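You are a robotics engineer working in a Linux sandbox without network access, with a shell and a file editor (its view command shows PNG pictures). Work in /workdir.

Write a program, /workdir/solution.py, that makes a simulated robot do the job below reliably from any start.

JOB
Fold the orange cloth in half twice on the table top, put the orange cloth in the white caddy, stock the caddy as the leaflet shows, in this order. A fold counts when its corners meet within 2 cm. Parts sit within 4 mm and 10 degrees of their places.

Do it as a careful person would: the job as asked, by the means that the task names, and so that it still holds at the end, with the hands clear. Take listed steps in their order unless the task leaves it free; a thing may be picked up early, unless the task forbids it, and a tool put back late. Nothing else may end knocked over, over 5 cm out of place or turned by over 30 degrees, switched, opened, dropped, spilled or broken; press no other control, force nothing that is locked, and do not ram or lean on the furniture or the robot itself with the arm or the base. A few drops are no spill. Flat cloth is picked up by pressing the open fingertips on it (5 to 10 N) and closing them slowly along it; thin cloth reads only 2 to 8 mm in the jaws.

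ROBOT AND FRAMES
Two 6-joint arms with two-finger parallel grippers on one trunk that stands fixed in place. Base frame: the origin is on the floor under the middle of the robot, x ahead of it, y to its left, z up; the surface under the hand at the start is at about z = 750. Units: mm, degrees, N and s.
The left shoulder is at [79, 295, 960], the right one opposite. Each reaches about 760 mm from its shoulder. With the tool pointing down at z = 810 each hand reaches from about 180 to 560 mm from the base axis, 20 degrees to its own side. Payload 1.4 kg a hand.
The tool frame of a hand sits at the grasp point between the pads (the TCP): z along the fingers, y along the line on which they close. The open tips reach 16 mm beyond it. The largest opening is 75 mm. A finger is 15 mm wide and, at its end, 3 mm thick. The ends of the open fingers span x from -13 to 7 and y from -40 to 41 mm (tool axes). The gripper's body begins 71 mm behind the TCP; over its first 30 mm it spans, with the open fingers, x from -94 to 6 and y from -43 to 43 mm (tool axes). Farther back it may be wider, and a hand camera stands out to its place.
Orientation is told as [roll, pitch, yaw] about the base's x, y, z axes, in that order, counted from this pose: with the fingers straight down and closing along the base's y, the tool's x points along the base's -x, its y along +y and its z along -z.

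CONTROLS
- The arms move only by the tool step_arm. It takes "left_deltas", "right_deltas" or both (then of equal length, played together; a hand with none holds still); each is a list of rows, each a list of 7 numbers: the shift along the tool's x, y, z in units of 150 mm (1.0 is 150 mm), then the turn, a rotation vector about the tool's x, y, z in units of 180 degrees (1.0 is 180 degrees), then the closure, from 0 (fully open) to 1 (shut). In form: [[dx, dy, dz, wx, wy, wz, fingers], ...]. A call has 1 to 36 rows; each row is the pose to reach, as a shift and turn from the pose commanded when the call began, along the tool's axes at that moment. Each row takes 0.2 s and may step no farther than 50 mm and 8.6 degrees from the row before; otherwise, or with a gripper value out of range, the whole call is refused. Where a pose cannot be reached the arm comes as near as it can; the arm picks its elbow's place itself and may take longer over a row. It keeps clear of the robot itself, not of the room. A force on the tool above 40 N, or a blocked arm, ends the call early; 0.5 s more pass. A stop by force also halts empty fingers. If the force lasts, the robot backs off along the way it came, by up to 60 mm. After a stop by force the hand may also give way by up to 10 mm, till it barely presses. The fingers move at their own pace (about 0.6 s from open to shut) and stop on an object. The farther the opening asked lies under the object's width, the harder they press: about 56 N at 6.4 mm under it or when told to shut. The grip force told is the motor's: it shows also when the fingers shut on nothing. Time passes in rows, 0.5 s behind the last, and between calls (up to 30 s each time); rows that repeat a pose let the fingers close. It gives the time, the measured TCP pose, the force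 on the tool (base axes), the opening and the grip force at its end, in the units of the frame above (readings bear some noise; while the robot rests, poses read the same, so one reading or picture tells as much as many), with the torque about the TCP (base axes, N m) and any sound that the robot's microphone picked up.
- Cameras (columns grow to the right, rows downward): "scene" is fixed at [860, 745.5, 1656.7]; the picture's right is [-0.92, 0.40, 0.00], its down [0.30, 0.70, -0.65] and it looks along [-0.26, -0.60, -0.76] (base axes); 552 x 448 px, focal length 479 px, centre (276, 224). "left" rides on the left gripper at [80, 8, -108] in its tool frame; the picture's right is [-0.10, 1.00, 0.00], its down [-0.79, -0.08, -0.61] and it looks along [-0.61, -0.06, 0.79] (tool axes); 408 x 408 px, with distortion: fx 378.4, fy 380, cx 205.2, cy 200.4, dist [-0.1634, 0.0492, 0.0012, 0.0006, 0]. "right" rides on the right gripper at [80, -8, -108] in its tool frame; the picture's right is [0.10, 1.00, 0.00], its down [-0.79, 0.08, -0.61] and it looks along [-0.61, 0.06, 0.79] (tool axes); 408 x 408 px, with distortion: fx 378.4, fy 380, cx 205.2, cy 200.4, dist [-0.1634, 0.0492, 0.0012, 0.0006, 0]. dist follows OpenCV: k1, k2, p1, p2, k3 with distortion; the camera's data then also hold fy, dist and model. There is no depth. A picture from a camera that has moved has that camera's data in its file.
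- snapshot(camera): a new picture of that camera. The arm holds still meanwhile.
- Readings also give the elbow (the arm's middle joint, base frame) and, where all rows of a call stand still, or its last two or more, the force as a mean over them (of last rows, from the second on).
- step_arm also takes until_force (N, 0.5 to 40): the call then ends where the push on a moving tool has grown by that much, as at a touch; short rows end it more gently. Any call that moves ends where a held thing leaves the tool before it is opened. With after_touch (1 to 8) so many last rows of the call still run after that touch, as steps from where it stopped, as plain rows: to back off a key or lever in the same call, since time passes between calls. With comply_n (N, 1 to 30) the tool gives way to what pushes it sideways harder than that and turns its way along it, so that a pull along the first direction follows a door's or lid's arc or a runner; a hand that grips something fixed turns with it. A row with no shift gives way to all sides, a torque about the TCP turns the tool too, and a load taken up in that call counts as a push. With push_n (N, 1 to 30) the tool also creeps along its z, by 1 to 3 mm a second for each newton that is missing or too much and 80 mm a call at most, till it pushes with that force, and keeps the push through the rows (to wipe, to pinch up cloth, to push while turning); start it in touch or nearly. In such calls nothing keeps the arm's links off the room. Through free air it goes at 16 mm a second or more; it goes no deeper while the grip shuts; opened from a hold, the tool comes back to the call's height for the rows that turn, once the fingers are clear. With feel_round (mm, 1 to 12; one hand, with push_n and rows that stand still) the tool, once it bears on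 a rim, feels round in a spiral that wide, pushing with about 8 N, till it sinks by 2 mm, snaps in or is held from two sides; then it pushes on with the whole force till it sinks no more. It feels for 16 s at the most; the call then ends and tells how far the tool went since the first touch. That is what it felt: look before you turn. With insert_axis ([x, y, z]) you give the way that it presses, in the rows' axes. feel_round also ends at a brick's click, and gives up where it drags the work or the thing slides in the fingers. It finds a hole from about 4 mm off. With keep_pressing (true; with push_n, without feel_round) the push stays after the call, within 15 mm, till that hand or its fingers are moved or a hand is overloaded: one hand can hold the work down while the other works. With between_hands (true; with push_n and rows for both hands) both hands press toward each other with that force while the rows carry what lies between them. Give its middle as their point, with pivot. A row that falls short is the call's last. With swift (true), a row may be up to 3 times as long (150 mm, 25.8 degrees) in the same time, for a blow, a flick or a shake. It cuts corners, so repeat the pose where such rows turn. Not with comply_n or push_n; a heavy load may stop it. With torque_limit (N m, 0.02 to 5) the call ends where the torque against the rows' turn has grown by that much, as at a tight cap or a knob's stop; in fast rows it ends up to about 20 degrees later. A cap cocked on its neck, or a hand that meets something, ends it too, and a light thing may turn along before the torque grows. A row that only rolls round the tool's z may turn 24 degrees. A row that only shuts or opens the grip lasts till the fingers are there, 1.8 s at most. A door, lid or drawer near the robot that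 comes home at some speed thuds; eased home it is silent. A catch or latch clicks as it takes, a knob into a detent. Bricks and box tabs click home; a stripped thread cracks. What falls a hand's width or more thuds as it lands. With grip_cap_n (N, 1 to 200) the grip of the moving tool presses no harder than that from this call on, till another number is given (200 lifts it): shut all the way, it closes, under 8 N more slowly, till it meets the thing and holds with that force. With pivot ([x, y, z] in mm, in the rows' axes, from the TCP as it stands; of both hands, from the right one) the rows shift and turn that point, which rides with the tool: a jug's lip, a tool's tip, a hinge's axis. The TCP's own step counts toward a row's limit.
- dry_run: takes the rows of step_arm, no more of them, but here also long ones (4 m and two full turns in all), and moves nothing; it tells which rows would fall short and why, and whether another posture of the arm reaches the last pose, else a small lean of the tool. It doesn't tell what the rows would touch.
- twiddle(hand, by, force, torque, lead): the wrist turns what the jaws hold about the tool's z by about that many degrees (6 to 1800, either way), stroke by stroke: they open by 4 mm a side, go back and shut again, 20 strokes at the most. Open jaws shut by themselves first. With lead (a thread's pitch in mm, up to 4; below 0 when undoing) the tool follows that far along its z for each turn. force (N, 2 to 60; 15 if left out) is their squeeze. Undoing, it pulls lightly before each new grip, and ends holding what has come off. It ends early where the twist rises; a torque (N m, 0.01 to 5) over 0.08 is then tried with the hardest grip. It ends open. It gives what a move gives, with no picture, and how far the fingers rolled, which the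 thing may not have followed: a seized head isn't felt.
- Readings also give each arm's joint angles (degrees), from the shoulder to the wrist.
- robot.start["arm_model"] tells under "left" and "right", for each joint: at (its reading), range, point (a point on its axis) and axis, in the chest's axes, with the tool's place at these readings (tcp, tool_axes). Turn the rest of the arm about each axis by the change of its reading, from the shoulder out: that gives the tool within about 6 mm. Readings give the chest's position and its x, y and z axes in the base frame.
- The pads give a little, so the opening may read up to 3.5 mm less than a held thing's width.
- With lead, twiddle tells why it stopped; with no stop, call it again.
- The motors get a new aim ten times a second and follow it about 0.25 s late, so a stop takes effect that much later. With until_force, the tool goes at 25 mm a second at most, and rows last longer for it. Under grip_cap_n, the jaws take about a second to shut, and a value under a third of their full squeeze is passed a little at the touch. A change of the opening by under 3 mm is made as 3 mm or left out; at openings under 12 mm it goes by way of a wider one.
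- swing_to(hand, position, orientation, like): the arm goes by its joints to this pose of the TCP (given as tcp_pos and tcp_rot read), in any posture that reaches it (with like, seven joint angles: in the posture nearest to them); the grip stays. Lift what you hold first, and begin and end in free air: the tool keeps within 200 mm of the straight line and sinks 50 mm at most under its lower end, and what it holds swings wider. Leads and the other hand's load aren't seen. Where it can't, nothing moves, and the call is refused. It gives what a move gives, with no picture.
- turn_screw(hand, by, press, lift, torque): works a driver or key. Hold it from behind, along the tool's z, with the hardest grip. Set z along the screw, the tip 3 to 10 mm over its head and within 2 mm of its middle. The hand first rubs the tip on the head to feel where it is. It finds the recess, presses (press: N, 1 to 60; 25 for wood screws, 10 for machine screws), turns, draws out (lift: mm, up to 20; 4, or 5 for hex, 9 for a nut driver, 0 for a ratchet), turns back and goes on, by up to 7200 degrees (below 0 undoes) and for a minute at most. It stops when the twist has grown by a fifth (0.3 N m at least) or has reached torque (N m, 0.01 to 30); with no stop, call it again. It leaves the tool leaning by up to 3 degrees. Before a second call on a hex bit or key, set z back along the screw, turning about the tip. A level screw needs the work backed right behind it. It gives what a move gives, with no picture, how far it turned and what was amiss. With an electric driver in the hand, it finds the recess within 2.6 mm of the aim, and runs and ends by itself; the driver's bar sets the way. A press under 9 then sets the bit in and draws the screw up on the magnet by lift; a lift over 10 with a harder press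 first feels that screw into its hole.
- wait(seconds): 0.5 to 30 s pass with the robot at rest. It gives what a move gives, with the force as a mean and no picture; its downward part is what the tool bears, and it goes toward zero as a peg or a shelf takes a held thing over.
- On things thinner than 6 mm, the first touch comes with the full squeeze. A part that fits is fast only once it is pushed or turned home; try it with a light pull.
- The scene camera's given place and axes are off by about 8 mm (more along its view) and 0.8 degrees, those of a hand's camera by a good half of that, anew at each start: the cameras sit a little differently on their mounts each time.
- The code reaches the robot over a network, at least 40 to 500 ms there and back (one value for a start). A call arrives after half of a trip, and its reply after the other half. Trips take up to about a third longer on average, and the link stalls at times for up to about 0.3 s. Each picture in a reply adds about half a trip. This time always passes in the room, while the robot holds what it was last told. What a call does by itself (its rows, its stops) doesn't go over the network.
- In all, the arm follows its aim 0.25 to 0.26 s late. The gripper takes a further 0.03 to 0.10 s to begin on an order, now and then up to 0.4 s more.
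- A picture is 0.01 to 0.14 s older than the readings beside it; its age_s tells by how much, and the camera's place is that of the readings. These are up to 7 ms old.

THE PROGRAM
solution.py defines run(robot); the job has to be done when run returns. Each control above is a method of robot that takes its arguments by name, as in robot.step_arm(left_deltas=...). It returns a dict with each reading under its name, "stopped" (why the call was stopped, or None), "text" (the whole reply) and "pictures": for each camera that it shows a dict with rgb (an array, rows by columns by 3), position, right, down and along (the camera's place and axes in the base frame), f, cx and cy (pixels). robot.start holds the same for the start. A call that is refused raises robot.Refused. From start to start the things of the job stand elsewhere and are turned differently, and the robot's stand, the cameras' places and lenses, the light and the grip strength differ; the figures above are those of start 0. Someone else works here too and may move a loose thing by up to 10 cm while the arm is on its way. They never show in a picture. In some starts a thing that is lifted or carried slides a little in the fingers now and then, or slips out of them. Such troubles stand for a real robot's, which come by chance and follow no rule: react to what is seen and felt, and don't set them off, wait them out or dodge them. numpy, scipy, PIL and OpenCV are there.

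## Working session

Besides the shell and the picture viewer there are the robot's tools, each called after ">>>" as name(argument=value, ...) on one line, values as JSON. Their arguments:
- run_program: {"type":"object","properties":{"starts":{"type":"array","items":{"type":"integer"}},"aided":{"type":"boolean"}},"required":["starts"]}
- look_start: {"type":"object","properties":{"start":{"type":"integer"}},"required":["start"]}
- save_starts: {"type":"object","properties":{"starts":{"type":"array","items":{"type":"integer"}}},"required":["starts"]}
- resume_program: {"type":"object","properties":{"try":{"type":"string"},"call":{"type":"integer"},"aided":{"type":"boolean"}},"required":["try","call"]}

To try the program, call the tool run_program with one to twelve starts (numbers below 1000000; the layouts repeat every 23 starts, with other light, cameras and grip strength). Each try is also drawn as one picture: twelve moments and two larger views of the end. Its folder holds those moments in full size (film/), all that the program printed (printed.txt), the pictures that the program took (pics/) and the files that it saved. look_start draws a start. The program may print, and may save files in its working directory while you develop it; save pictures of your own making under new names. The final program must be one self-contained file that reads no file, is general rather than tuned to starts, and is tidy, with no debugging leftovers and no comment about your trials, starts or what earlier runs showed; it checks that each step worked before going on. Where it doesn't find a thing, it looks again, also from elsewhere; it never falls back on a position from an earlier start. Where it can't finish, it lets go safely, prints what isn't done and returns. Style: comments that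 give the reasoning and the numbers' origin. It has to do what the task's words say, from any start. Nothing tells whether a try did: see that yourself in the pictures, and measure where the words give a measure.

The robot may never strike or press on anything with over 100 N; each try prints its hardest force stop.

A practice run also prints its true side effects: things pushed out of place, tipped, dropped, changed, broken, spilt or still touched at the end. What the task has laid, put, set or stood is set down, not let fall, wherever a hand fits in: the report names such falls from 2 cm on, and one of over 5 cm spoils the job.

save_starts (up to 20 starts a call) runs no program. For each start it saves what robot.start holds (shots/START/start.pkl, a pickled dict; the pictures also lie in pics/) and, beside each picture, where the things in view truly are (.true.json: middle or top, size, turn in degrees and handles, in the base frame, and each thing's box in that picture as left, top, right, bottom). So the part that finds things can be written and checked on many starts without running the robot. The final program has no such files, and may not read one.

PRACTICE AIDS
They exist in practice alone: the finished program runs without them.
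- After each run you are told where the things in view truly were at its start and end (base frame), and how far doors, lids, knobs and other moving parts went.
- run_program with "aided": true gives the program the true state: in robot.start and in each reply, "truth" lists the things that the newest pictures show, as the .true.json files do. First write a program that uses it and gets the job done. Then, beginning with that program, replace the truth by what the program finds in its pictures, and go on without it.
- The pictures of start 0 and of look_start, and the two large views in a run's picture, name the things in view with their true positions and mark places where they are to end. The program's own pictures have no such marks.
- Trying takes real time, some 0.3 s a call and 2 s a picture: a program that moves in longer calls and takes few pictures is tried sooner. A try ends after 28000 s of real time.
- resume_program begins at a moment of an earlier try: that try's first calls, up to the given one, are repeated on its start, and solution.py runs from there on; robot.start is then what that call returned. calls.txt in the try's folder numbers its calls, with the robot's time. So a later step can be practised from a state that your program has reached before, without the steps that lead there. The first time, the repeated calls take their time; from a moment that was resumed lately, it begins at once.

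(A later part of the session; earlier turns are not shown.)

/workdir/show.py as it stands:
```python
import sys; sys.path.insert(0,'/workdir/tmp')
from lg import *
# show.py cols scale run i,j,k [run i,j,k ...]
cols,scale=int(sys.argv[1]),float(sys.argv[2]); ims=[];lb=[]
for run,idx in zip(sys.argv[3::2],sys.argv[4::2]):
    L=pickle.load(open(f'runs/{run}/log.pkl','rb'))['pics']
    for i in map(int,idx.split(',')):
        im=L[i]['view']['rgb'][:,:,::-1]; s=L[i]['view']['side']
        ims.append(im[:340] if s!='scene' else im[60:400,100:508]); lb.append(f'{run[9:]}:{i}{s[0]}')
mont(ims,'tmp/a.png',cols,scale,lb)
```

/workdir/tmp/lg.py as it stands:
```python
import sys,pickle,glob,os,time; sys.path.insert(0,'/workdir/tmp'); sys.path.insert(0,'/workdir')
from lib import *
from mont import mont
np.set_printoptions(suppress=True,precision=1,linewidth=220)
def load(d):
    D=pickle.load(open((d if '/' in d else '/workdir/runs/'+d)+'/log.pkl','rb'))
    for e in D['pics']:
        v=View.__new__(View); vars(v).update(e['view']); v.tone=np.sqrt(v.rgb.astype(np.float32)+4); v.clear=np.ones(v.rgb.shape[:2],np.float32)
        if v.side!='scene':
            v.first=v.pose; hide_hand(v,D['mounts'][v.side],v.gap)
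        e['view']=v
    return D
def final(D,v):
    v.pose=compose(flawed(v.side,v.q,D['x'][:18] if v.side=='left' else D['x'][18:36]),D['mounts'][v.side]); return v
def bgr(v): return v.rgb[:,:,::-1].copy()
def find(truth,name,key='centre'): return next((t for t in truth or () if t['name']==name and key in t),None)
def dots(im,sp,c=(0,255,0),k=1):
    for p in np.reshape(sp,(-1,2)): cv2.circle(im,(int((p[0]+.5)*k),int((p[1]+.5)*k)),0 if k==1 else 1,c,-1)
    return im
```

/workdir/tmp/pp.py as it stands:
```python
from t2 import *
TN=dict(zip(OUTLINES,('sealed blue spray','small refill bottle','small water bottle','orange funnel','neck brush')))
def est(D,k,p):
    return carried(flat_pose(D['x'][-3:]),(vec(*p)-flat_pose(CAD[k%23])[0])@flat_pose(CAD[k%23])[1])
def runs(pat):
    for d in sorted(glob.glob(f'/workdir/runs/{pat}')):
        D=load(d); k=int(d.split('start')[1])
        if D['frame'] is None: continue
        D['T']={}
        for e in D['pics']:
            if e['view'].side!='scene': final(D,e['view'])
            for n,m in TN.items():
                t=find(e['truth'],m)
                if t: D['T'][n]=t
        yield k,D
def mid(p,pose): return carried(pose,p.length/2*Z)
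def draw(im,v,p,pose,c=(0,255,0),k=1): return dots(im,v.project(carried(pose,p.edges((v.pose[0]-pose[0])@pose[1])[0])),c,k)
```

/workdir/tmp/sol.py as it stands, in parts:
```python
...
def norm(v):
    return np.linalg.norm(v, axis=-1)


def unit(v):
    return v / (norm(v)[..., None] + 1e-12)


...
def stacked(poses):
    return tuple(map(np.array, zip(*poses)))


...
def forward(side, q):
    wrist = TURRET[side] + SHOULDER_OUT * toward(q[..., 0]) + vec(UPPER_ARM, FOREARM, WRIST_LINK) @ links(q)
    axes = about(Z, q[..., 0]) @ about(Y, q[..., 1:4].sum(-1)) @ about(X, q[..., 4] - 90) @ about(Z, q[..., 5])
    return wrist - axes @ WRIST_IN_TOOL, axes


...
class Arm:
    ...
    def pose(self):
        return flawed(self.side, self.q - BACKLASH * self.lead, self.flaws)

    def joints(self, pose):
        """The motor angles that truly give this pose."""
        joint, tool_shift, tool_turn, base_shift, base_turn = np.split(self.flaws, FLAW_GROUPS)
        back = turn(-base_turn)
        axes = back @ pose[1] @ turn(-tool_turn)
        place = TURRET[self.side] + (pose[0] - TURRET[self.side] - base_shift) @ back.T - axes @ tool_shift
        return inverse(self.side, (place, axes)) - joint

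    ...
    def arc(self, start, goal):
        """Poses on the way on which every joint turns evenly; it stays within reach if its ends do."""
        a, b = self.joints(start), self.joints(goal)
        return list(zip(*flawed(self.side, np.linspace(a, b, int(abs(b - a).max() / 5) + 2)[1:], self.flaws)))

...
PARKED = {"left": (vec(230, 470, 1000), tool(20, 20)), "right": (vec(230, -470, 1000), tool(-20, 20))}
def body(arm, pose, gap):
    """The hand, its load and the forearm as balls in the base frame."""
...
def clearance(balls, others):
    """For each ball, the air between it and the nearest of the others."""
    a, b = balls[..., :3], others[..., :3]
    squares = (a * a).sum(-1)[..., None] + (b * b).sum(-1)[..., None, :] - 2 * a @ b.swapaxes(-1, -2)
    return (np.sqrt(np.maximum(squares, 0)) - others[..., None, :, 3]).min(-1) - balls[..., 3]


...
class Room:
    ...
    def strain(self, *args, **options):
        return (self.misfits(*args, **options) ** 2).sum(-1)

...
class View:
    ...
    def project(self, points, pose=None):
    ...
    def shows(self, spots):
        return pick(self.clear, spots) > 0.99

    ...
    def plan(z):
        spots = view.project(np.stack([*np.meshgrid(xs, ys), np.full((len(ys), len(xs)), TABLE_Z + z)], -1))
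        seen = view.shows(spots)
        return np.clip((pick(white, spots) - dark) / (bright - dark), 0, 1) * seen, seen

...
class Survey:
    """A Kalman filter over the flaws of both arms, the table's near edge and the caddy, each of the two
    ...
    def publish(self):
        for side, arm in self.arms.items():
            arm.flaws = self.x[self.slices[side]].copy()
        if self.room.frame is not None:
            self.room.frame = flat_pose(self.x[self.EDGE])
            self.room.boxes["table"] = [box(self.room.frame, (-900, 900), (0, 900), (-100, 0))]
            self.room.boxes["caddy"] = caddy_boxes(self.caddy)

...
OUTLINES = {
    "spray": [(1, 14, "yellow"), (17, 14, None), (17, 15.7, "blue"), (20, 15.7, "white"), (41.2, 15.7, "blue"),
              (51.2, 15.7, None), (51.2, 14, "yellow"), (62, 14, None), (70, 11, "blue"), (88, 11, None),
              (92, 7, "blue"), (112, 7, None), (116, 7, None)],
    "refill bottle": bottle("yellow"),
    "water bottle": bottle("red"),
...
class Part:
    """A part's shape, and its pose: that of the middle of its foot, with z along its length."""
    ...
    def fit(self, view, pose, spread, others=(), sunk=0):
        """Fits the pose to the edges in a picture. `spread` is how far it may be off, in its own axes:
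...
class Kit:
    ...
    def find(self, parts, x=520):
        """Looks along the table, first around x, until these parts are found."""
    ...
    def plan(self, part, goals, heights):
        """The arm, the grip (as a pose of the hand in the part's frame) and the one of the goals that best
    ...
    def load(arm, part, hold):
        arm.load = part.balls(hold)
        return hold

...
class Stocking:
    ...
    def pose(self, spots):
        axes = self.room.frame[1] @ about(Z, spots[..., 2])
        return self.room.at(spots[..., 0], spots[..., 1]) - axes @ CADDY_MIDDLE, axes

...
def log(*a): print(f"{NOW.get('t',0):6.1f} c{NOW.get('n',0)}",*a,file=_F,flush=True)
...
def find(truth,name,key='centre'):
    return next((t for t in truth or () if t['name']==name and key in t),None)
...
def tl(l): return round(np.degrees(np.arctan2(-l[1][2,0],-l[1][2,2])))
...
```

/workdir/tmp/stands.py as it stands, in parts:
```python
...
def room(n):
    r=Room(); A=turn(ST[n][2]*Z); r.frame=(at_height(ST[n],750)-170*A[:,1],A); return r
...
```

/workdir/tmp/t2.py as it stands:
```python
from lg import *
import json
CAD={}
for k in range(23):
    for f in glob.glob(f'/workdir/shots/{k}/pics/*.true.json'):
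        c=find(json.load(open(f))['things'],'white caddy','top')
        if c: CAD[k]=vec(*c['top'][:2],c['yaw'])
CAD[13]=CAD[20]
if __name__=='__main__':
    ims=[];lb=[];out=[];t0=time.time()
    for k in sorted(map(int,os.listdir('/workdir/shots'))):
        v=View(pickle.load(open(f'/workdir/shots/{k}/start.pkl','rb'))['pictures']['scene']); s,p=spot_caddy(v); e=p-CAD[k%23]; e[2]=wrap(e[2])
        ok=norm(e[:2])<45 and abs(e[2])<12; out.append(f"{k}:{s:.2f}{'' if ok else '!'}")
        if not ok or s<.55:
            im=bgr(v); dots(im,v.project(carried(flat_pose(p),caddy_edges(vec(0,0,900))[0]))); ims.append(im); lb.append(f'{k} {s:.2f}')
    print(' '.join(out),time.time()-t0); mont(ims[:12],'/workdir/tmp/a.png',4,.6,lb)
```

View /workdir/tmp/a.png

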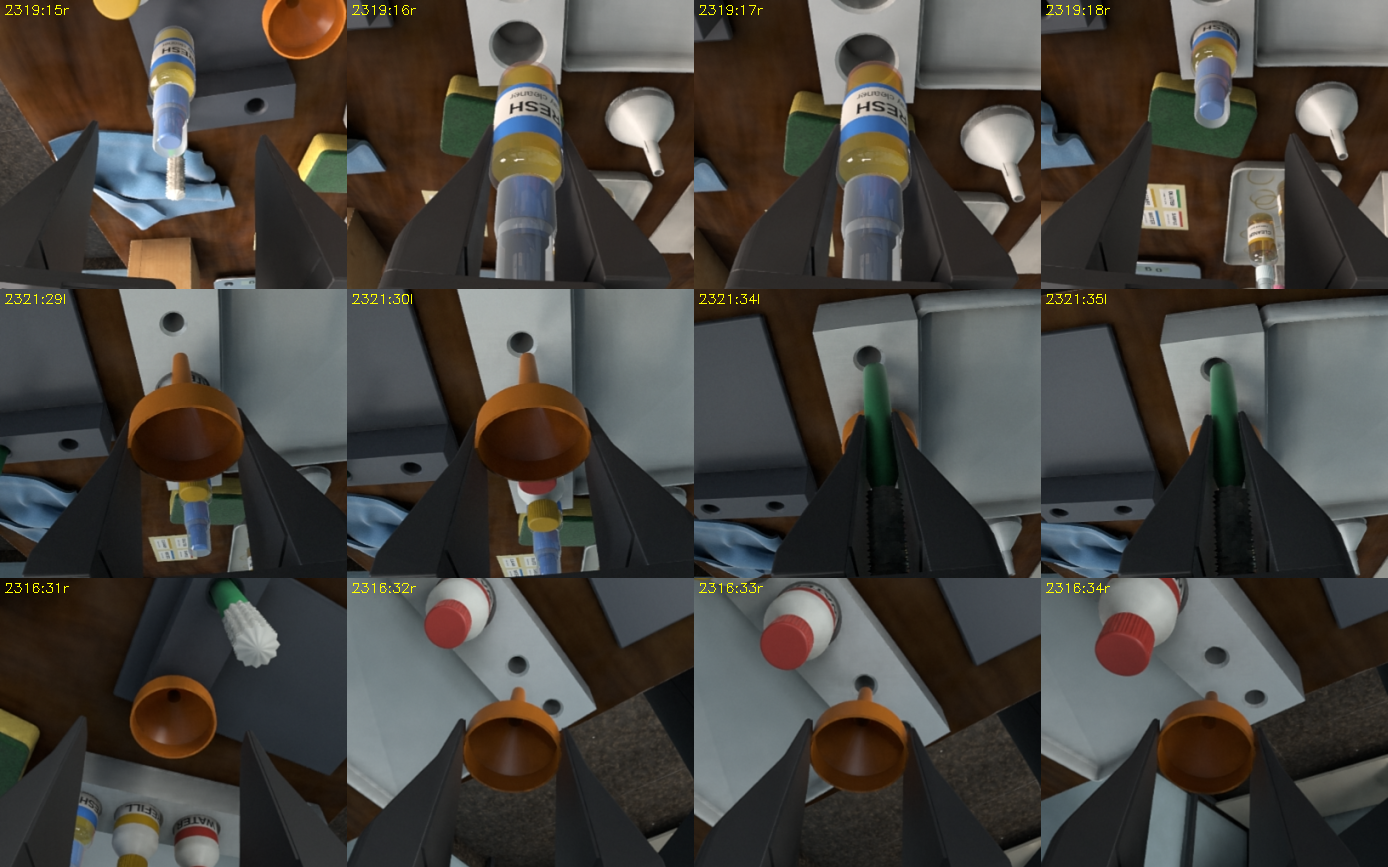

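```bash
cd /workdir && cat > tl.sh <<'EOF'
#!/bin/bash
# tl.sh run first last : terse log between calls
awk -v a=$2 -v b=$3 '{c=substr($2,2)+0} $2~/^c[0-9]/ && c>=a && c<=b' runs/$1/log.txt | grep -v "route (.*(0.0))\|vantage True\|Traceback" | sed -E 's/np.float64//g; s/array//g; s/ +/ /g; s/\[ /[/g; s/ \]/]/g; s/ [0-9.]+s$//; s/^ ?[0-9.]+ //; s/ go / /; s/(e \[[^]]*\]) \[[^]]*\]/\1/; s/stopped in //; s/; the commanded pose.*//' | grep -v "## plan.*None" | cut -c1-${4:-150}
EOF
chmod +x tl.sh; ./tl.sh 025_start2304 88 107; echo; ./tl.sh 025_start2305 32 39 | tail -12; echo; ./tl.sh 025_start2307 92 98; echo;  ./tl.sh 025_start2309 96 112
```

```text
c88 r 6 [584.7 160.8 59.] e [-3.5 -0.2 0.4] F [-0.2 1.1 1.3] gap 49.1 
c89 r 4 [582.6 167.1 45.1] e [-0.2 -1.2 0.1] F [-0.2 1.1 0.7] gap 49.1 
c90 grip [('r', 0, 29.3)] {'grip_cap_n': 35} 
c91 r 6 [583.8 166.8 88.2] e [-1. -0.4 -1.] F [-0.5 0. -2.4] gap 29.3 
c92 r 13 [364.7 253.5 113.7] e [-0.3 -0.7 2.3] F [-2.9 -1. -1.5] gap 29.3 
c93 PIC 26 right stock
c93 ## in_hand spray [-2. -0. 3.] [0.7 -2.1 -0.1]
c93 see_caddy False
c93 ## sighted_seat spray None
c94 r 4 [364.1 250.9 91.] e [-0.7 1.1 0.1] F [-0.5 0.6 -0.1] gap 29.3 
c95 PIC 27 right stock
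c95 ## in_hand spray [-0.1 -0.2 1.7] [0.2 1.1 -0.]
c95 see_caddy False
c95 ## sighted_seat spray None
c96 r 2 [363.3 249.5 86.2] e [-0.2 1.6 -0.3] F [1.2 0.5 0.] gap 29.3 
c97 r 2 [364.3 251.2 83.] e [0.2 -0.2 -3.5] F [2.1 1.4 0.3] gap 29.3 
c98 r 2 [366.5 249.4 83.8] e [-2.4 -0.5 -2.7] F [-0.7 -0.5 -1.2] gap 29.3 
c99 r 2 [364.8 250.1 85.6] e [-0.8 0.1 -0.9] F [-1.3 -0.4 -1.] gap 29.3 
c100 r 6 [364.9 250.9 74.9] e [-0.4 -0.5 8.4] F [-1. -0.4 5.7] gap 29.3 
c101 r 6 [364.7 250.6 74.1] e [-0.3 0.2 28.5] F [-0.9 -0.3 16.] gap 29.3 
c102 r 7 [364.5 250.6 73.8] e [0.2 0.2 35.2] F [-1.1 -1.8 15.8] gap 29.3 
c103 r 2 [364.7 250.7 75.2] e [-0.1 -0.3 1.4] F [-1.6 -1. 5.7] gap 29.3 
c104 grip [('r', (43.4), 43.1)] 
c105 r 5 [364.1 243. 103.5] e [0.9 -0.3 -5.7] F [0.4 -0.7 -1.6] gap 43.1 
c106 r 5 [364.6 232. 161.4] e [1.4 -0.5 1.2] F [0.3 -1.1 -2.] gap 63.1 
c107 PIC 28 right stock
c107 see_caddy False
c107 ## sighted_seat spray None
c107 ## sits spray None

c32 PIC 10 left stand_up
c32 ## in_hand refill bottle [0.6 1.2 7.1]
c33 l 2 [667.6 138.7 56.7] e [2.5 -0.5 -2.4] F [0.2 -0.7 -1.8] gap 34.5 
c34 l 6 [670.7 143.9 41.2] e [3.9 -5.9 4.6] F [-0.5 0.7 4.9] gap 34.5 
c35 l 2 [671.1 143.8 41.3] e [-0.4 -0.3 0.1] F [0.5 0.4 2.2] gap 34.5 
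c36 grip [('l', (48.4), 48.7)] 
c37 l 5 [652.9 116.8 57.] e [0.9 -0.3 2.1] F [0.2 -1.6 -1.2] gap 48.7 
c38 l 4 [638.2 93.8 74.3] e [0.8 -0.8 4.2] F [0.6 -0.5 -2.] gap 68.7 
c39 PIC 11 left set_down
c39 ## check refill bottle 0.76 [672.8 152.1 -2.] [1.7 -2.4 -1.5]
c39 route (26, (4566.3))

c92 l 17 [571.6 38.9 112.] e [-1. -1. -1.1] F [-0.6 0.6 1.6] gap 75.1 
c93 PIC 19 left stock
c93 ## check spray 0.38 [608.1 49.5 2.2] [6.3 10.7 2.9]
c94 l 6 [604.4 49.2 54.5] e [1.2 0.5 -1.] F [-0.1 0.6 1.3] gap 48.8 
c95 l 4 [612.6 52. 43.9] e [1.7 0.4 -0.7] F [0.1 -0.6 0.3] gap 48.8 
c96 l 2 [614.2 52. 45.6] e [0.4 -0.6 1.] F [2. -1.6 -0.7] gap 48.8 
c97 grip [('l', 0, 30.0)] {'grip_cap_n': 35} 
c98 l 6 [613. 49.7 88.5] e [-0.6 1.9 -2.1] F [-0.2 -0.2 -2.1] gap 20.7 row 6 (left hand): the held thing left the tool

c96 PIC 20 right stock
c96 ## in_hand spray [-0.2 0.1 1.1] [0. 0.4 -0.]
c96 see_caddy False
c96 ## sighted_seat spray None
c97 r 2 [368.5 252.8 79.7] e [-1.2 1.1 -2.4] F [1.5 1.5 -0.5] gap 29.2 
c98 r 2 [370.2 252.8 79.6] e [-2.4 -0.1 -2.5] F [0. 0.7 -0.7] gap 29.2 
c99 r 2 [373.3 252.5 77.6] e [-4.7 -1.8 -4.6] F [-1.7 0.4 -0.3] gap 29.2 
c100 r 2 [373.1 252.5 77.6] e [-4.6 -1.7 -4.6] F [-3.5 -1.7 -1.1] gap 29.2 
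c101 r 5 [373.2 252. 73.8] e [-5.2 -1.5 11.7] F [1. 0. 11.4] gap 29.2 
c102 r 2 [372.1 252. 84.] e [0.8 0.7 -1.8] F [-0.9 -0.5 -0.8] gap 29.2 
c103 PIC 21 right stock
c103 ## in_hand spray [-0. -0.1 0.7] [0.3 0.5 -0.]
c103 see_caddy False
c103 ## sighted_seat spray None
c104 r 2 [365.4 255.1 81.5] e [2.7 1.2 -1.3] F [-1.7 -1.5 -0.7] gap 29.2 
c105 r 2 [367.8 253.6 81.4] e [0.1 0.8 -1.4] F [-2.8 -1.9 -1.6] gap 29.2 
c106 r 2 [368.2 253.3 81.2] e [-0.4 0.7 -1.6] F [0.5 0.6 0.1] gap 29.2 
c107 r 2 [372.1 251.4 80.9] e [-4.2 -0.6 -1.9] F [-3.6 -1.7 -1.6] gap 29.2 
c108 r 6 [375.1 248.8 73.8] e [-8.1 -0.9 11.] F [2.6 1.6 11.6] gap 29.2 
c109 r 2 [378. 247.6 79.9] e [-2.8 -1.1 -5.9] F [-1.3 -0.2 -1.] gap 29.2 
c110 PIC 22 right stock
c110 ## in_hand spray [0.1 -0. -1.4] [-0.2 -0.8 0.]
c110 see_caddy False
c110 ## sighted_seat spray None
c111 r 2 [372.3 251.2 78.5] e [-5.3 -0.1 -2.9] F [-3.4 -1.3 -0.8] gap 29.2 
c112 r 2 [370.9 253.1 79.6] e [-3.1 -0.4 -1.9] F [-4.2 -1.1 -1.2] gap 29.2 
```

```bash
cd /workdir && cat > tmp/t19.py <<'EOF'
from pp import *
import collections
st=collections.defaultdict(list)
MID=dict(zip(OUTLINES,(58,44.3,44.3,31,56.3)))
for d in sorted(glob.glob('/workdir/runs/02[25]_*')):
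    D=load(d); k=int(d.split('start')[1])
    if D['frame'] is None: continue
    for i,e in enumerate(D['pics']):
        v=e['view']
        if v.side=='scene' or v.gap<55 or e['tag'] in('look','find_caddy','calibrate','locate','draw'): continue
        if '022' in d: final(D,v)
        P={}
        for n,m in TN.items():
            t=find(e['truth'],m)
            if t and t['tilt']<4: p=P[n]=Part(n); p.pose=(est(dict(x=D['x'] if '022' in d else [x for x in D['pics'] if x['tag']=='find'][0]['x']),k,t['centre'])-MID[n]*Z,np.eye(3)); p.t=t
        for n,p in P.items():
            dist=norm(mid(p,p.pose)-v.pose[0])
            if dist>260 or not v.shows(v.project(mid(p,p.pose))): continue
            sunk=33 if p.slim or loc_x<420 else 0 if (loc_x:=1) else 0 if False else 0 if True else 0
EOF
sed -i '$d' tmp/t19.py; cat >> tmp/t19.py <<'EOF'
            seated=((p.pose[0]-D['frame'][0])@D['frame'][1])[0]<410
            pose,sh=p.fit(v,p.pose,(8,8,12,.5,.5),[q for q in P.values() if q is not p],33 if (p.slim and p.pose[0][2]>753) or seated else 0)
            if sh>.3:
                ray=unit(mid(p,pose)-v.pose[0]); off=pose[0]-p.pose[0]
                st[n,seated].append((off[2],off[:2]@unit(ray[:2]),sh,dist,ray[2]))
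for n,r in sorted(st.items()): r=np.array(r); print(n,len(r),'z %.1f±%.1f'%(np.median(r[:,0]),r[:,0].std()),'away %.1f±%.1f'%(np.median(r[:,1]),r[:,1].std()),'share %.2f'%r[:,2].mean(),r[:,3:].mean(0))
EOF
cd tmp && python t19.py; python - <<'EOF'
from pp import *
D=load('025_start2321')
for t in D['pics'][-1]['truth']:
    if t['name'] in TN.values(): print({k:v for k,v in t.items() if k not in('box','picture_box')})
EOF
```

```text
{'name': 'sealed blue spray', 'centre': [536.0, 222.0, 812.0], 'size': [31.0, 31.0, 116.0], 'yaw': -171.0, 'tilt': 0, 'foot_top_z': [754.0, 869.0]}
{'name': 'small refill bottle', 'centre': [487.0, 221.0, 798.0], 'size': [36.0, 36.0, 89.0], 'yaw': -80.0, 'tilt': 0, 'foot_top_z': [754.0, 843.0]}
{'name': 'small water bottle', 'centre': [437.0, 219.0, 798.0], 'size': [36.0, 36.0, 89.0], 'yaw': 136.0, 'tilt': 0, 'foot_top_z': [754.0, 843.0]}
{'name': 'orange funnel', 'centre': [380.0, 218.0, 785.0], 'size': [46.0, 46.0, 62.0], 'yaw': -17.0, 'tilt': 0, 'foot_top_z': [754.0, 816.0]}
{'name': 'neck brush', 'centre': [332.0, 215.0, 855.0], 'size': [13.0, 13.0, 113.0], 'yaw': -1.0, 'tilt': 2, 'foot_top_z': [799.0, 912.0]}Traceback (most recent call last):
  File "/workdir/tmp/t19.py", line 15, in <module>
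    if t and t['tilt']<4: p=P[n]=Part(n); p.pose=(est(dict(x=D['x'] if '022' in d else [x for x in D['pics'] if x['tag']=='find'][0]['x']),k,t['centre'])-MID[n]*Z,np.eye(3)); p.t=t
                                                                                       ~~~~~~~~~~~~~~~~~~~~~~~~~~~~~~~~~~~~~~~~~~^^^
IndexError: list index out of range
```

```bash
cd /workdir/tmp && sed -i "s/\[x for x in D\['pics'\] if x\['tag'\]=='find'\]\[0\]\['x'\]/[x for x in D['pics'] if x['t']<60][-1]['x']/" t19.py && python t19.py
```

```text
('brush', np.False_) 19 z -0.0±1.4 away -0.4±1.1 share 0.84 [219.9  -0.5]
('funnel', np.False_) 11 z -2.5±2.0 away 0.2±3.0 share 0.73 [226.9  -0.6]
('funnel', np.True_) 1 z -4.4±0.0 away 6.7±0.0 share 0.79 [176.1  -0.8]
('refill bottle', np.False_) 29 z -2.2±2.1 away 2.9±4.0 share 0.74 [222.2  -0.5]
('refill bottle', np.True_) 5 z -1.7±2.5 away 2.7±2.5 share 0.66 [212.1  -0.8]
('spray', np.False_) 26 z -0.5±2.4 away 4.6±4.7 share 0.46 [221.1  -0.5]
('spray', np.True_) 7 z 1.1±2.4 away 1.0±2.4 share 0.41 [217.6  -0.8]
('water bottle', np.False_) 30 z -3.1±1.7 away 3.1±3.2 share 0.75 [207.   -0.5]
('water bottle', np.True_) 4 z -3.4±3.3 away 2.4±2.3 share 0.79 [205.1  -0.8]
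```

```bash
cd /workdir && grep -n "## parts" runs/025_start23{09,11,14,05}/log.txt | sed -E 's/array//g; s/ +/ /g' | cut -c1-400; ./tl.sh 025_start2311 21 75 130| grep -v "^c[0-9]* [lr] [0-9] .*gap [0-9.]* $" ; echo; grep -h "stopped\|route" runs/025_start23{09,14,07}/log.txt | grep -v "(0.0))" | sed -E 's/np.float64//g; s/ +/ /g' | cut -c1-200 | head -30
```

```text
runs/025_start2309/log.txt:58: 47.2 c22 ## parts (([605. , 93. , 14.1]), ([-0.7, -0.7, -0.1])) (([575.7, 159.2, 1.4]), ([0., 0., 1.])) (([474.9, 76.2, 1.3]), ([0., 0., 1.])) (([458.3, 243.8, 1. ]), ([0., 0., 1.])) (([558.9, 204.3, 3. ]), ([0., 0., 1.]))
runs/025_start2311/log.txt:60: 43.1 c22 ## parts (([602. , 87.1, 12.3]), ([-0.6, -0.8, -0.1])) (([494.6, 136.9, 1.3]), ([0., 0., 1.])) (([527.1, 66.9, 1.2]), ([0., 0., 1.])) (([450.3, 74.7, 1.3]), ([0., 0., 1.])) (([553.9, 280.3, 10.8]), ([-0.8, 0.6, 0. ]))
runs/025_start2314/log.txt:84: 55.8 c26 ## parts (([430.7, 36.1, 16. ]), ([ 0.5, 0.9, -0. ])) (([465.9, 103.6, 2.5]), ([0., 0., 1.])) (([600.2, 149. , 15.2]), ([-0.7, -0.7, -0. ])) (([446.4, 235.4, 0.5]), ([0., 0., 1.])) (([550.4, 204.8, 2.7]), ([0., 0., 1.]))
runs/025_start2305/log.txt:60: 42.5 c22 ## parts (([567.1, 139. , 1.9]), ([0., 0., 1.])) (([457. , 112.9, 17.6]), ([ 0.8, 0.6, -0. ])) (([535.6, 28.4, 2. ]), ([0., 0., 1.])) (([461.2, 228.8, 1.7]), ([0., 0., 1.])) (([581.6, 215.7, 4.9]), ([0., 0., 1.]))
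c21 r 18 [595.6 163.9 258.8] e [0.6 0.9 2.6] F [0.9 1.9 0.7] gap 74.9 
c22 PIC 8 right begin
c22 ## check spray 0.03 [645.9 274.8 6.9] [2.1 -1.8 3.9]
c22 ## check spray 0.0 [646. 272. 3.] [0. 0. 0.]
c22 ## check spray 0.58 [603.7 87.5 11.] [-6.3 0.9 -6.]
c22 ## check spray 0.45 [600.2 86.7 13.5] [-4.5 3.9 -3.5]
c22 ## check refill bottle 0.65 [495.6 137.6 1.5] [0.1 -2.3 -1.5]
c22 ## check refill bottle 0.61 [493.6 136.2 1.1] [0.4 0.2 -1.9]
c22 ## check water bottle 0.62 [527.9 67.9 1.2] [-1.4 -1.3 -1.8]
c22 ## check water bottle 0.65 [526.2 65.8 1.2] [-1.7 1.4 -1.8]
c22 ## check funnel 0.84 [450.5 73.5 0.5] [-2.1 1.3 -2.5]
c22 ## check funnel 0.74 [450.1 75.8 2.] [-0.2 0. -1.]
c22 ## check brush 0.0 [566. 208. 3.] [0. 0. 0.]
c22 ## check brush 1.0 [566. 207.4 3.] [-0.4 0.4 0.]
c22 ## check brush 0.55 [553.8 282.8 12.] [2.8 -2.1 2.8]
c22 ## check brush 0.57 [553.9 277.7 9.5] [-0.9 1.4 0.3]
c22 ## parts (([602. , 87.1, 12.3]), ([-0.6, -0.8, -0.1])) (([494.6, 136.9, 1.3]), ([0., 0., 1.])) (([527.1, 66.9, 1.2]), ([0., 0.
c22 ## plan spray ('left', 60, ([-0., -1., 50.]), ([500., 210., 3.]))
c22 ## plan spray ('left', 60, ([-0., -1., 50.]), ([500., 210., 3.]))
c22 ## plan spray ('left', -45, ([1., 2., 55.]), ([500., 210., 3.]))
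c22 ## plan spray ('right', 60, ([-0., -1., 50.]), ([500., 210., 3.]))
c22 ## plan spray ('right', 60, ([0., -1., 50.]), ([500., 210., 3.]))
c22 ## plan spray ('right', -45, ([-1., 2., 55.]), ([640., 150., 3.]))
c22 ## plan spray ('left', 60, ([0., -1., 38.]), ([500., 210., 3.]))
c22 ## plan spray ('right', -45, ([-0., 2., 55.]), ([640., 150., 3.]))
c22 ## plan spray ('right', 60, ([0., -1., 50.]), ([500., 210., 3.]))
c22 ## plan spray ('right', 60, ([0., -1., 38.]), ([500., 210., 3.]))
c22 ## plan spray ('right', -90, ([0., 0., 30.]), ([345.8, 185.8, 18.7]))
c22 ## plan spray ('right', -90, ([0., 0., 30.]), ([345.8, 185.8, 18.7]))
c23 r 10 [615.1 128.9 88.] e [13.9 8.3 42.3] F [1.8 -2.1 35.7] gap 73.1 
c24 PIC 9 right lay_out
c24 ## check spray 0.58 [608.8 84.4 10.1] [-6.7 -3. -2.2]
c25 r 7 [606.8 123.2 86.1] e [49.8 -3.6 79.8] F [-1.5 -1.3 5.8] gap 48.6 row 6 (right hand): the force on the tool passed its limi
c26 CRAMPED no hand can take the spray and set it down
c26 ## plan water bottle ('right', 13, ([-3., 0., 56.]), ([500., 210., 3.]))
c26 ## plan water bottle ('right', 13, ([-3., 0., 56.]), ([500., 210., 3.]))
c27 r 15 [550. 48.9 95.5] e [-12.5 -3.8 -8.9] F [0.4 0. 0.7] gap 74.9 
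c28 PIC 10 right make_room
c28 ## check water bottle 0.78 [527.4 68.6 2.4] [1. -1.5 1.2]
c33 grip [('r', 0, 34.6)] {'grip_cap_n': 35} 
c35 r 12 [508.1 206.1 69.4] e [-1.9 -2.9 0.3] F [0.2 -0.2 2.3] gap 34.6 
c36 PIC 11 right make_room
c36 ## in_hand water bottle [1.8 0.4 -0.9]
c38 r 10 [505.8 206.2 62.5] e [-2.4 -1.2 32.9] F [-7.9 -4.4 30.4] gap 34.6 
c40 grip [('r', (48.4), 48.6)] 
c43 PIC 12 right set_down
c43 ## check water bottle 0.8 [501.5 211.7 33.] [1.1 -1.3 0.7]
c43 ## plan spray ('left', 60, ([-0., -1., 50.]), ([640., 210., 3.]))
c43 ## plan spray ('left', 60, ([-0., -1., 50.]), ([640., 210., 3.]))
c43 ## plan spray ('right', 60, ([-0., -1., 50.]), ([527.1, 66.9, 3.]))
c43 ## plan spray ('right', 60, ([0., -1., 50.]), ([527.1, 66.9, 3.]))
c43 ## plan spray ('right', -45, ([-1., 2., 55.]), ([640., 210., 3.]))
c43 ## plan spray ('left', 65, ([-0., -1., 38.]), ([527.1, 66.9, 3.]))
c43 ## plan spray ('left', 60, ([0., -1., 38.]), ([640., 210., 3.]))
c43 ## plan spray ('right', -45, ([-0., 2., 55.]), ([640., 210., 3.]))
c43 ## plan spray ('right', 60, ([0., -1., 50.]), ([527.1, 66.9, 3.]))
c43 ## plan spray ('right', 60, ([0., -1., 38.]), ([527.1, 66.9, 3.]))
c43 ## plan spray ('right', -110, ([0., -1., 17.]), ([314.2, 74.2, 18.7]))
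c43 ## plan spray ('right', -110, ([0., -1., 17.]), ([314.2, 74.2, 18.7]))
c44 r 10 [623.8 79.3 50.2] e [-6.6 -6.3 -7.4] F [0.1 0.2 0.8] gap 74.5 
c45 PIC 13 right lay_out
c45 ## check spray 0.53 [604.4 84.4 5.8] [3.1 3.2 -4.3]
c50 grip [('r', 0, 29.4)] {'grip_cap_n': 35} 
c52 r 17 [317.2 86.6 35.] e [-5.2 8.8 -11.5] F [-1.3 -2.5 -0.9] gap 29.4 
c55 grip [('r', (43.4), 43.0)] 
c58 PIC 14 right lay_out
c58 ## plan spray ('right', 65, ([0., -1., 50.]), ([527.1, 66.9, 3.]))
c59 r 29 [332.7 146.4 55.3] e [5.9 1.6 -0.4] F [0.5 -0.2 0.7] gap 74.9 
c60 PIC 15 right stand_up
c60 ## check spray 0.58 [322.6 82.4 6.4] [-0.6 -9.2 -4.7]
c65 grip [('r', 0, 29.7)] {'grip_cap_n': 35} 
c66 route (35, (0.1))
c67 r 28 [527.3 69. 67.9] e [2. -3.8 -7.] F [-0.7 0.5 -0.2] gap 29.7 
c68 PIC 16 right stand_up
c68 ## in_hand spray [-1.4 1. 5.4] [0.2 -9.1 -0.2]
c72 grip [('r', (43.4), 43.8)] 
c75 PIC 17 right set_down
c75 ## check spray 0.04 [495.4 71.1 8.4] [21.5 2.1 -2.2]

 63.2 c26 go l 5 [641.7 92. 13.7] e [1.8 6.6 8.7] [ 0.2 -0.1 0.1] F [ 0.6 -0.2 -0.3] gap 49.0 stopped in row 5 (left hand): the force on the tool passed its limit at 40 N (the readings are from after 
 65.0 c27 route (9, (0.1)) 0.00s
 104.2 c50 grip [('r', 0, 41.0)] {'grip_cap_n': 35} stopped in row 1 (right hand): the force on the tool passed its limit at 40 N (the readings are from after the stop); the commanded pose is now the 
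 115.3 c59 grip [('r', 0, 41.9)] {'grip_cap_n': 35} stopped in row 1 (right hand): the force on the tool passed its limit at 40 N (the readings are from after the stop); the commanded pose is now the 
 126.3 c68 grip [('r', 0, 47.4)] {'grip_cap_n': 35} stopped in row 1 (right hand): the force on the tool passed its limit at 40 N (the readings are from after the stop); the commanded pose is now the 
 190.4 c103 route (27, (720.8)) 0.14s
 216.8 c116 route (23, (794.5)) 0.12s
 48.4 c24 route (19, (66.9)) 0.09s
 192.3 c98 go l 6 [613. 49.7 88.5] e [-0.6 1.9 -2.1] [0.2 0.2 0.1] F [-0.2 -0.2 -2.1] gap 20.7 stopped in row 6 (left hand): the held thing left the tool; the commanded pose is now the measured one 
```

```bash
cd /workdir && for r in 2305:28:39 2314:100:104 2314:114:117 2307:22:25; do IFS=: read a b c <<< "$r"; ./tl.sh 025_start$a $b $c 110 | grep -v "check\|PIC\|plan\|grip \|in_hand" | tail -6; echo; done; cat > tmp/t20.py <<'EOF'
from pp import *
D=load('025_start2305'); k=2305
class Rb: start=pickle.load(open(f'/workdir/shots/{k%23}/start.pkl','rb'))
S=Survey(Rb); S.x=D['x']; S.room.frame=D['frame']; S.publish(); S.room.boxes.pop('unknown')
for e in D['pics']: S.arms[e['view'].side].reading=forward(e['view'].side,e['view'].q)
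L,R=S.arms.values(); print(L.q,R.q,R.joints(PARKED['right']))
way=R.arc(R.pose,PARKED['right']); print(S.room.strain(R,stacked(way),75,margin=18), clearance(body(R,stacked(way),75),body(L,L.pose,75)).min(1))
EOF
cd tmp; python t20.py
```

```text
c33 l 2 [667.6 138.7 56.7] e [2.5 -0.5 -2.4] F [0.2 -0.7 -1.8] gap 34.5 
c34 l 6 [670.7 143.9 41.2] e [3.9 -5.9 4.6] F [-0.5 0.7 4.9] gap 34.5 
c35 l 2 [671.1 143.8 41.3] e [-0.4 -0.3 0.1] F [0.5 0.4 2.2] gap 34.5 
c37 l 5 [652.9 116.8 57.] e [0.9 -0.3 2.1] F [0.2 -1.6 -1.2] gap 48.7 
c38 l 4 [638.2 93.8 74.3] e [0.8 -0.8 4.2] F [0.6 -0.5 -2.] gap 68.7 
c39 route (26, (4566.3))

c101 r 5 [625. 117.8 56.2] e [3.7 0. 3.5] F [-0.8 0. -0.6] gap 48.5 
c102 r 4 [645.1 145. 70.7] e [2.3 -0.3 -0.5] F [-1.2 0.8 -0.3] gap 68.5 
c103 route (27, (720.8))
c104 r 25 [641.2 152.7 212.] e [32.4 294.5 -28.4] F [-0.2 -0.2 0.6] gap 74.6 out of reach right hand out of re

c114 l 7 [257.8 92.4 0.2] e [10.6 -2.8 7.9] F [0.3 0.4 3.9] gap 0.0 
c115 l 8 [256.8 20. 0.9] e [17.3 -7.5 5.5] F [1.8 -2. 3.2] gap 0.0 
c116 l 4 [256.3 21.7 58.9] e [1.6 -0.8 -1.9] F [0.6 -0.4 -2.] gap 0.0 
c116 route (23, (794.5))
c117 r 23 [690.6 244.7 238.4] e [61.7 198.7 1.5] F [-0.2 0. -0.9] gap 74.6 out of reach right hand out of reac

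c23 r 14 [656.1 191. 236.3] e [-1.5 -1.3 -4.8] F [-1.1 0. -1.8] gap 75.1 
c24 ## parts (([585.5, 97.8, 13.6]), ([-0.8, -0.5, 0.])) (([519.8, 129.8, 1.4]), ([0., 0., 1.])) (([520.5, 64.
c24 route (19, (66.9))
c25 r 17 [931.6 348. 233.6] e [-4.7 1.4 -0.6] F [0. -1.3 1.2] gap 75.1 

[-52.7  20.1 145.1 -43.6 113.7  16. ] [ -20.4   13.9  105.8   79.2   44.7 -110.4] [-48.3 -14.1 111.8  66.7  78.5 -23.6]
[0. 0. 0. 0. 0. 0. 0. 0. 0. 0. 0. 0. 0. 0. 0. 0. 0. 0.] [239.2 245.4 251.7 258.3 265.  272.1 279.6 287.7 296.4 305.5 311.7 317.9 324.2 329.1 332.6 336.3 335.  332.6]
```

```bash
cd /workdir && ./tl.sh 025_start2309 22 36 120 | grep -v "c22 ## check\|parts" | uniq | tail -22; ./tl.sh 025_start2314 43 51 120 | grep -v "c26 "| uniq | tail -12;  python show.py 4 0.8 025_start2309 9,10,11,12 025_start2314 13,14 025_start2306 8,9
```

```text
c22 ## plan spray ('left', 65, ([0., -1., 50.]), ([670., 150., 3.]))
c22 ## plan spray ('left', 65, ([1., -1., 38.]), ([550., 70., 3.]))
c22 ## plan spray ('right', -55, ([-0., 2., 55.]), ([670., 150., 3.]))
c22 ## plan spray ('left', -120, ([0., -1., 43.]), ([274.2, 114.4, 18.7]))
c23 r 14 [829.4 303.5 235.6] e [-0.2 -0.4 1.3] F [1.3 -0.5 0.3] gap 75.1 
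c24 l 20 [630.6 71.3 50.7] e [-7.7 3.8 -4.7] F [-0.2 0.4 0.1] gap 75.1 
c25 PIC 9 left lay_out
c25 ## check spray 0.4 [602.4 93. 6.7] [1.8 1.8 -7.5]
c26 l 5 [641.7 92. 13.7] e [1.8 6.6 8.7] F [0.6 -0.2 -0.3] gap 49.0 row 5 (left hand): the force on the tool passed its 
c27 l 5 [613.1 72.1 66.8] e [-0.3 0.5 -2.] F [0.7 -2.4 -1.5] gap 49.0 
c27 ## plan spray ('left', -110, ([0., -1., 30.]), ([274.2, 114.4, 18.7]))
c27 route (9, (0.1))
c28 l 5 [617.1 80.8 50.8] e [-3.5 7.6 -2.3] F [0.1 0.7 0.7] gap 75.1 
c29 PIC 10 left lay_out
c29 ## check spray 0.54 [603.5 92.5 4.7] [-1.1 -0.4 -2.]
c30 l 5 [629.1 85.6 6.] e [-0.9 10.2 1.9] F [0. 6.7 4.1] gap 49.3 
c31 l 4 [629.8 85.8 5.1] e [1.2 13.8 14.1] F [0.8 12.6 12.6] gap 49.3 
c32 l 4 [629.8 85.6 5.] e [1.3 14. 13.9] F [4.1 10.4 16.3] gap 49.3 
c33 l 4 [630.2 85.5 5.2] e [0.9 13.9 14.1] F [3.4 10.7 15.8] gap 49.3 out of reach left hand out of reach, approached as
c34 grip [('l', 0, 29.6)] {'grip_cap_n': 35} 
c35 l 6 [644.7 83. 31.5] e [-7.5 -11.5 -17.6] F [-0.8 -0.3 -3.6] gap 29.2 
c36 l 18 [311.1 146.3 45.5] e [8.9 -23.5 -4.3] F [-3.3 -0.4 2.4] gap 29.2 
c43 ## plan water bottle ('right', -55, ([-1., 2., 54.]), ([620., 100., 3.]))
c43 ## plan water bottle ('right', 60, ([0., -1., 37.]), ([620., 100., 3.]))
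c43 ## plan water bottle ('right', -70, ([1., 1., 43.]), ([319.5, 173.2, 21.2]))
c44 r 15 [668.4 166. 51.7] e [-8.2 0. -0.1] F [-0.8 -1.1 0.5] gap 75.0 
c45 PIC 14 right lay_out
c45 ## check water bottle 0.74 [603.2 147.4 13.] [-3.2 -1.1 -2.2]
c46 r 4 [649.7 144.1 11.2] e [-2.9 -0.5 1.1] F [0.4 -0.6 1.4] gap 54.1 
c47 r 4 [647.4 140.5 5.2] e [-2.4 -4.1 6.6] F [2.6 -7.6 16.4] gap 53.6 
c48 r 2 [647.3 140.4 5.] e [-2.4 -4. 6.4] F [0.3 -11. 25.] gap 53.4 
c49 r 2 [647.4 140.6 5.] e [-2.4 -4.2 6.4] F [-0.1 -10.1 23.7] gap 53.6 
c50 grip [('r', 0, 41.0)] {'grip_cap_n': 35} row 1 (right hand): the force on the tool passed its limit at 40 N (the rea
c51 grip [('r', (54.4), 53.8)] 
```

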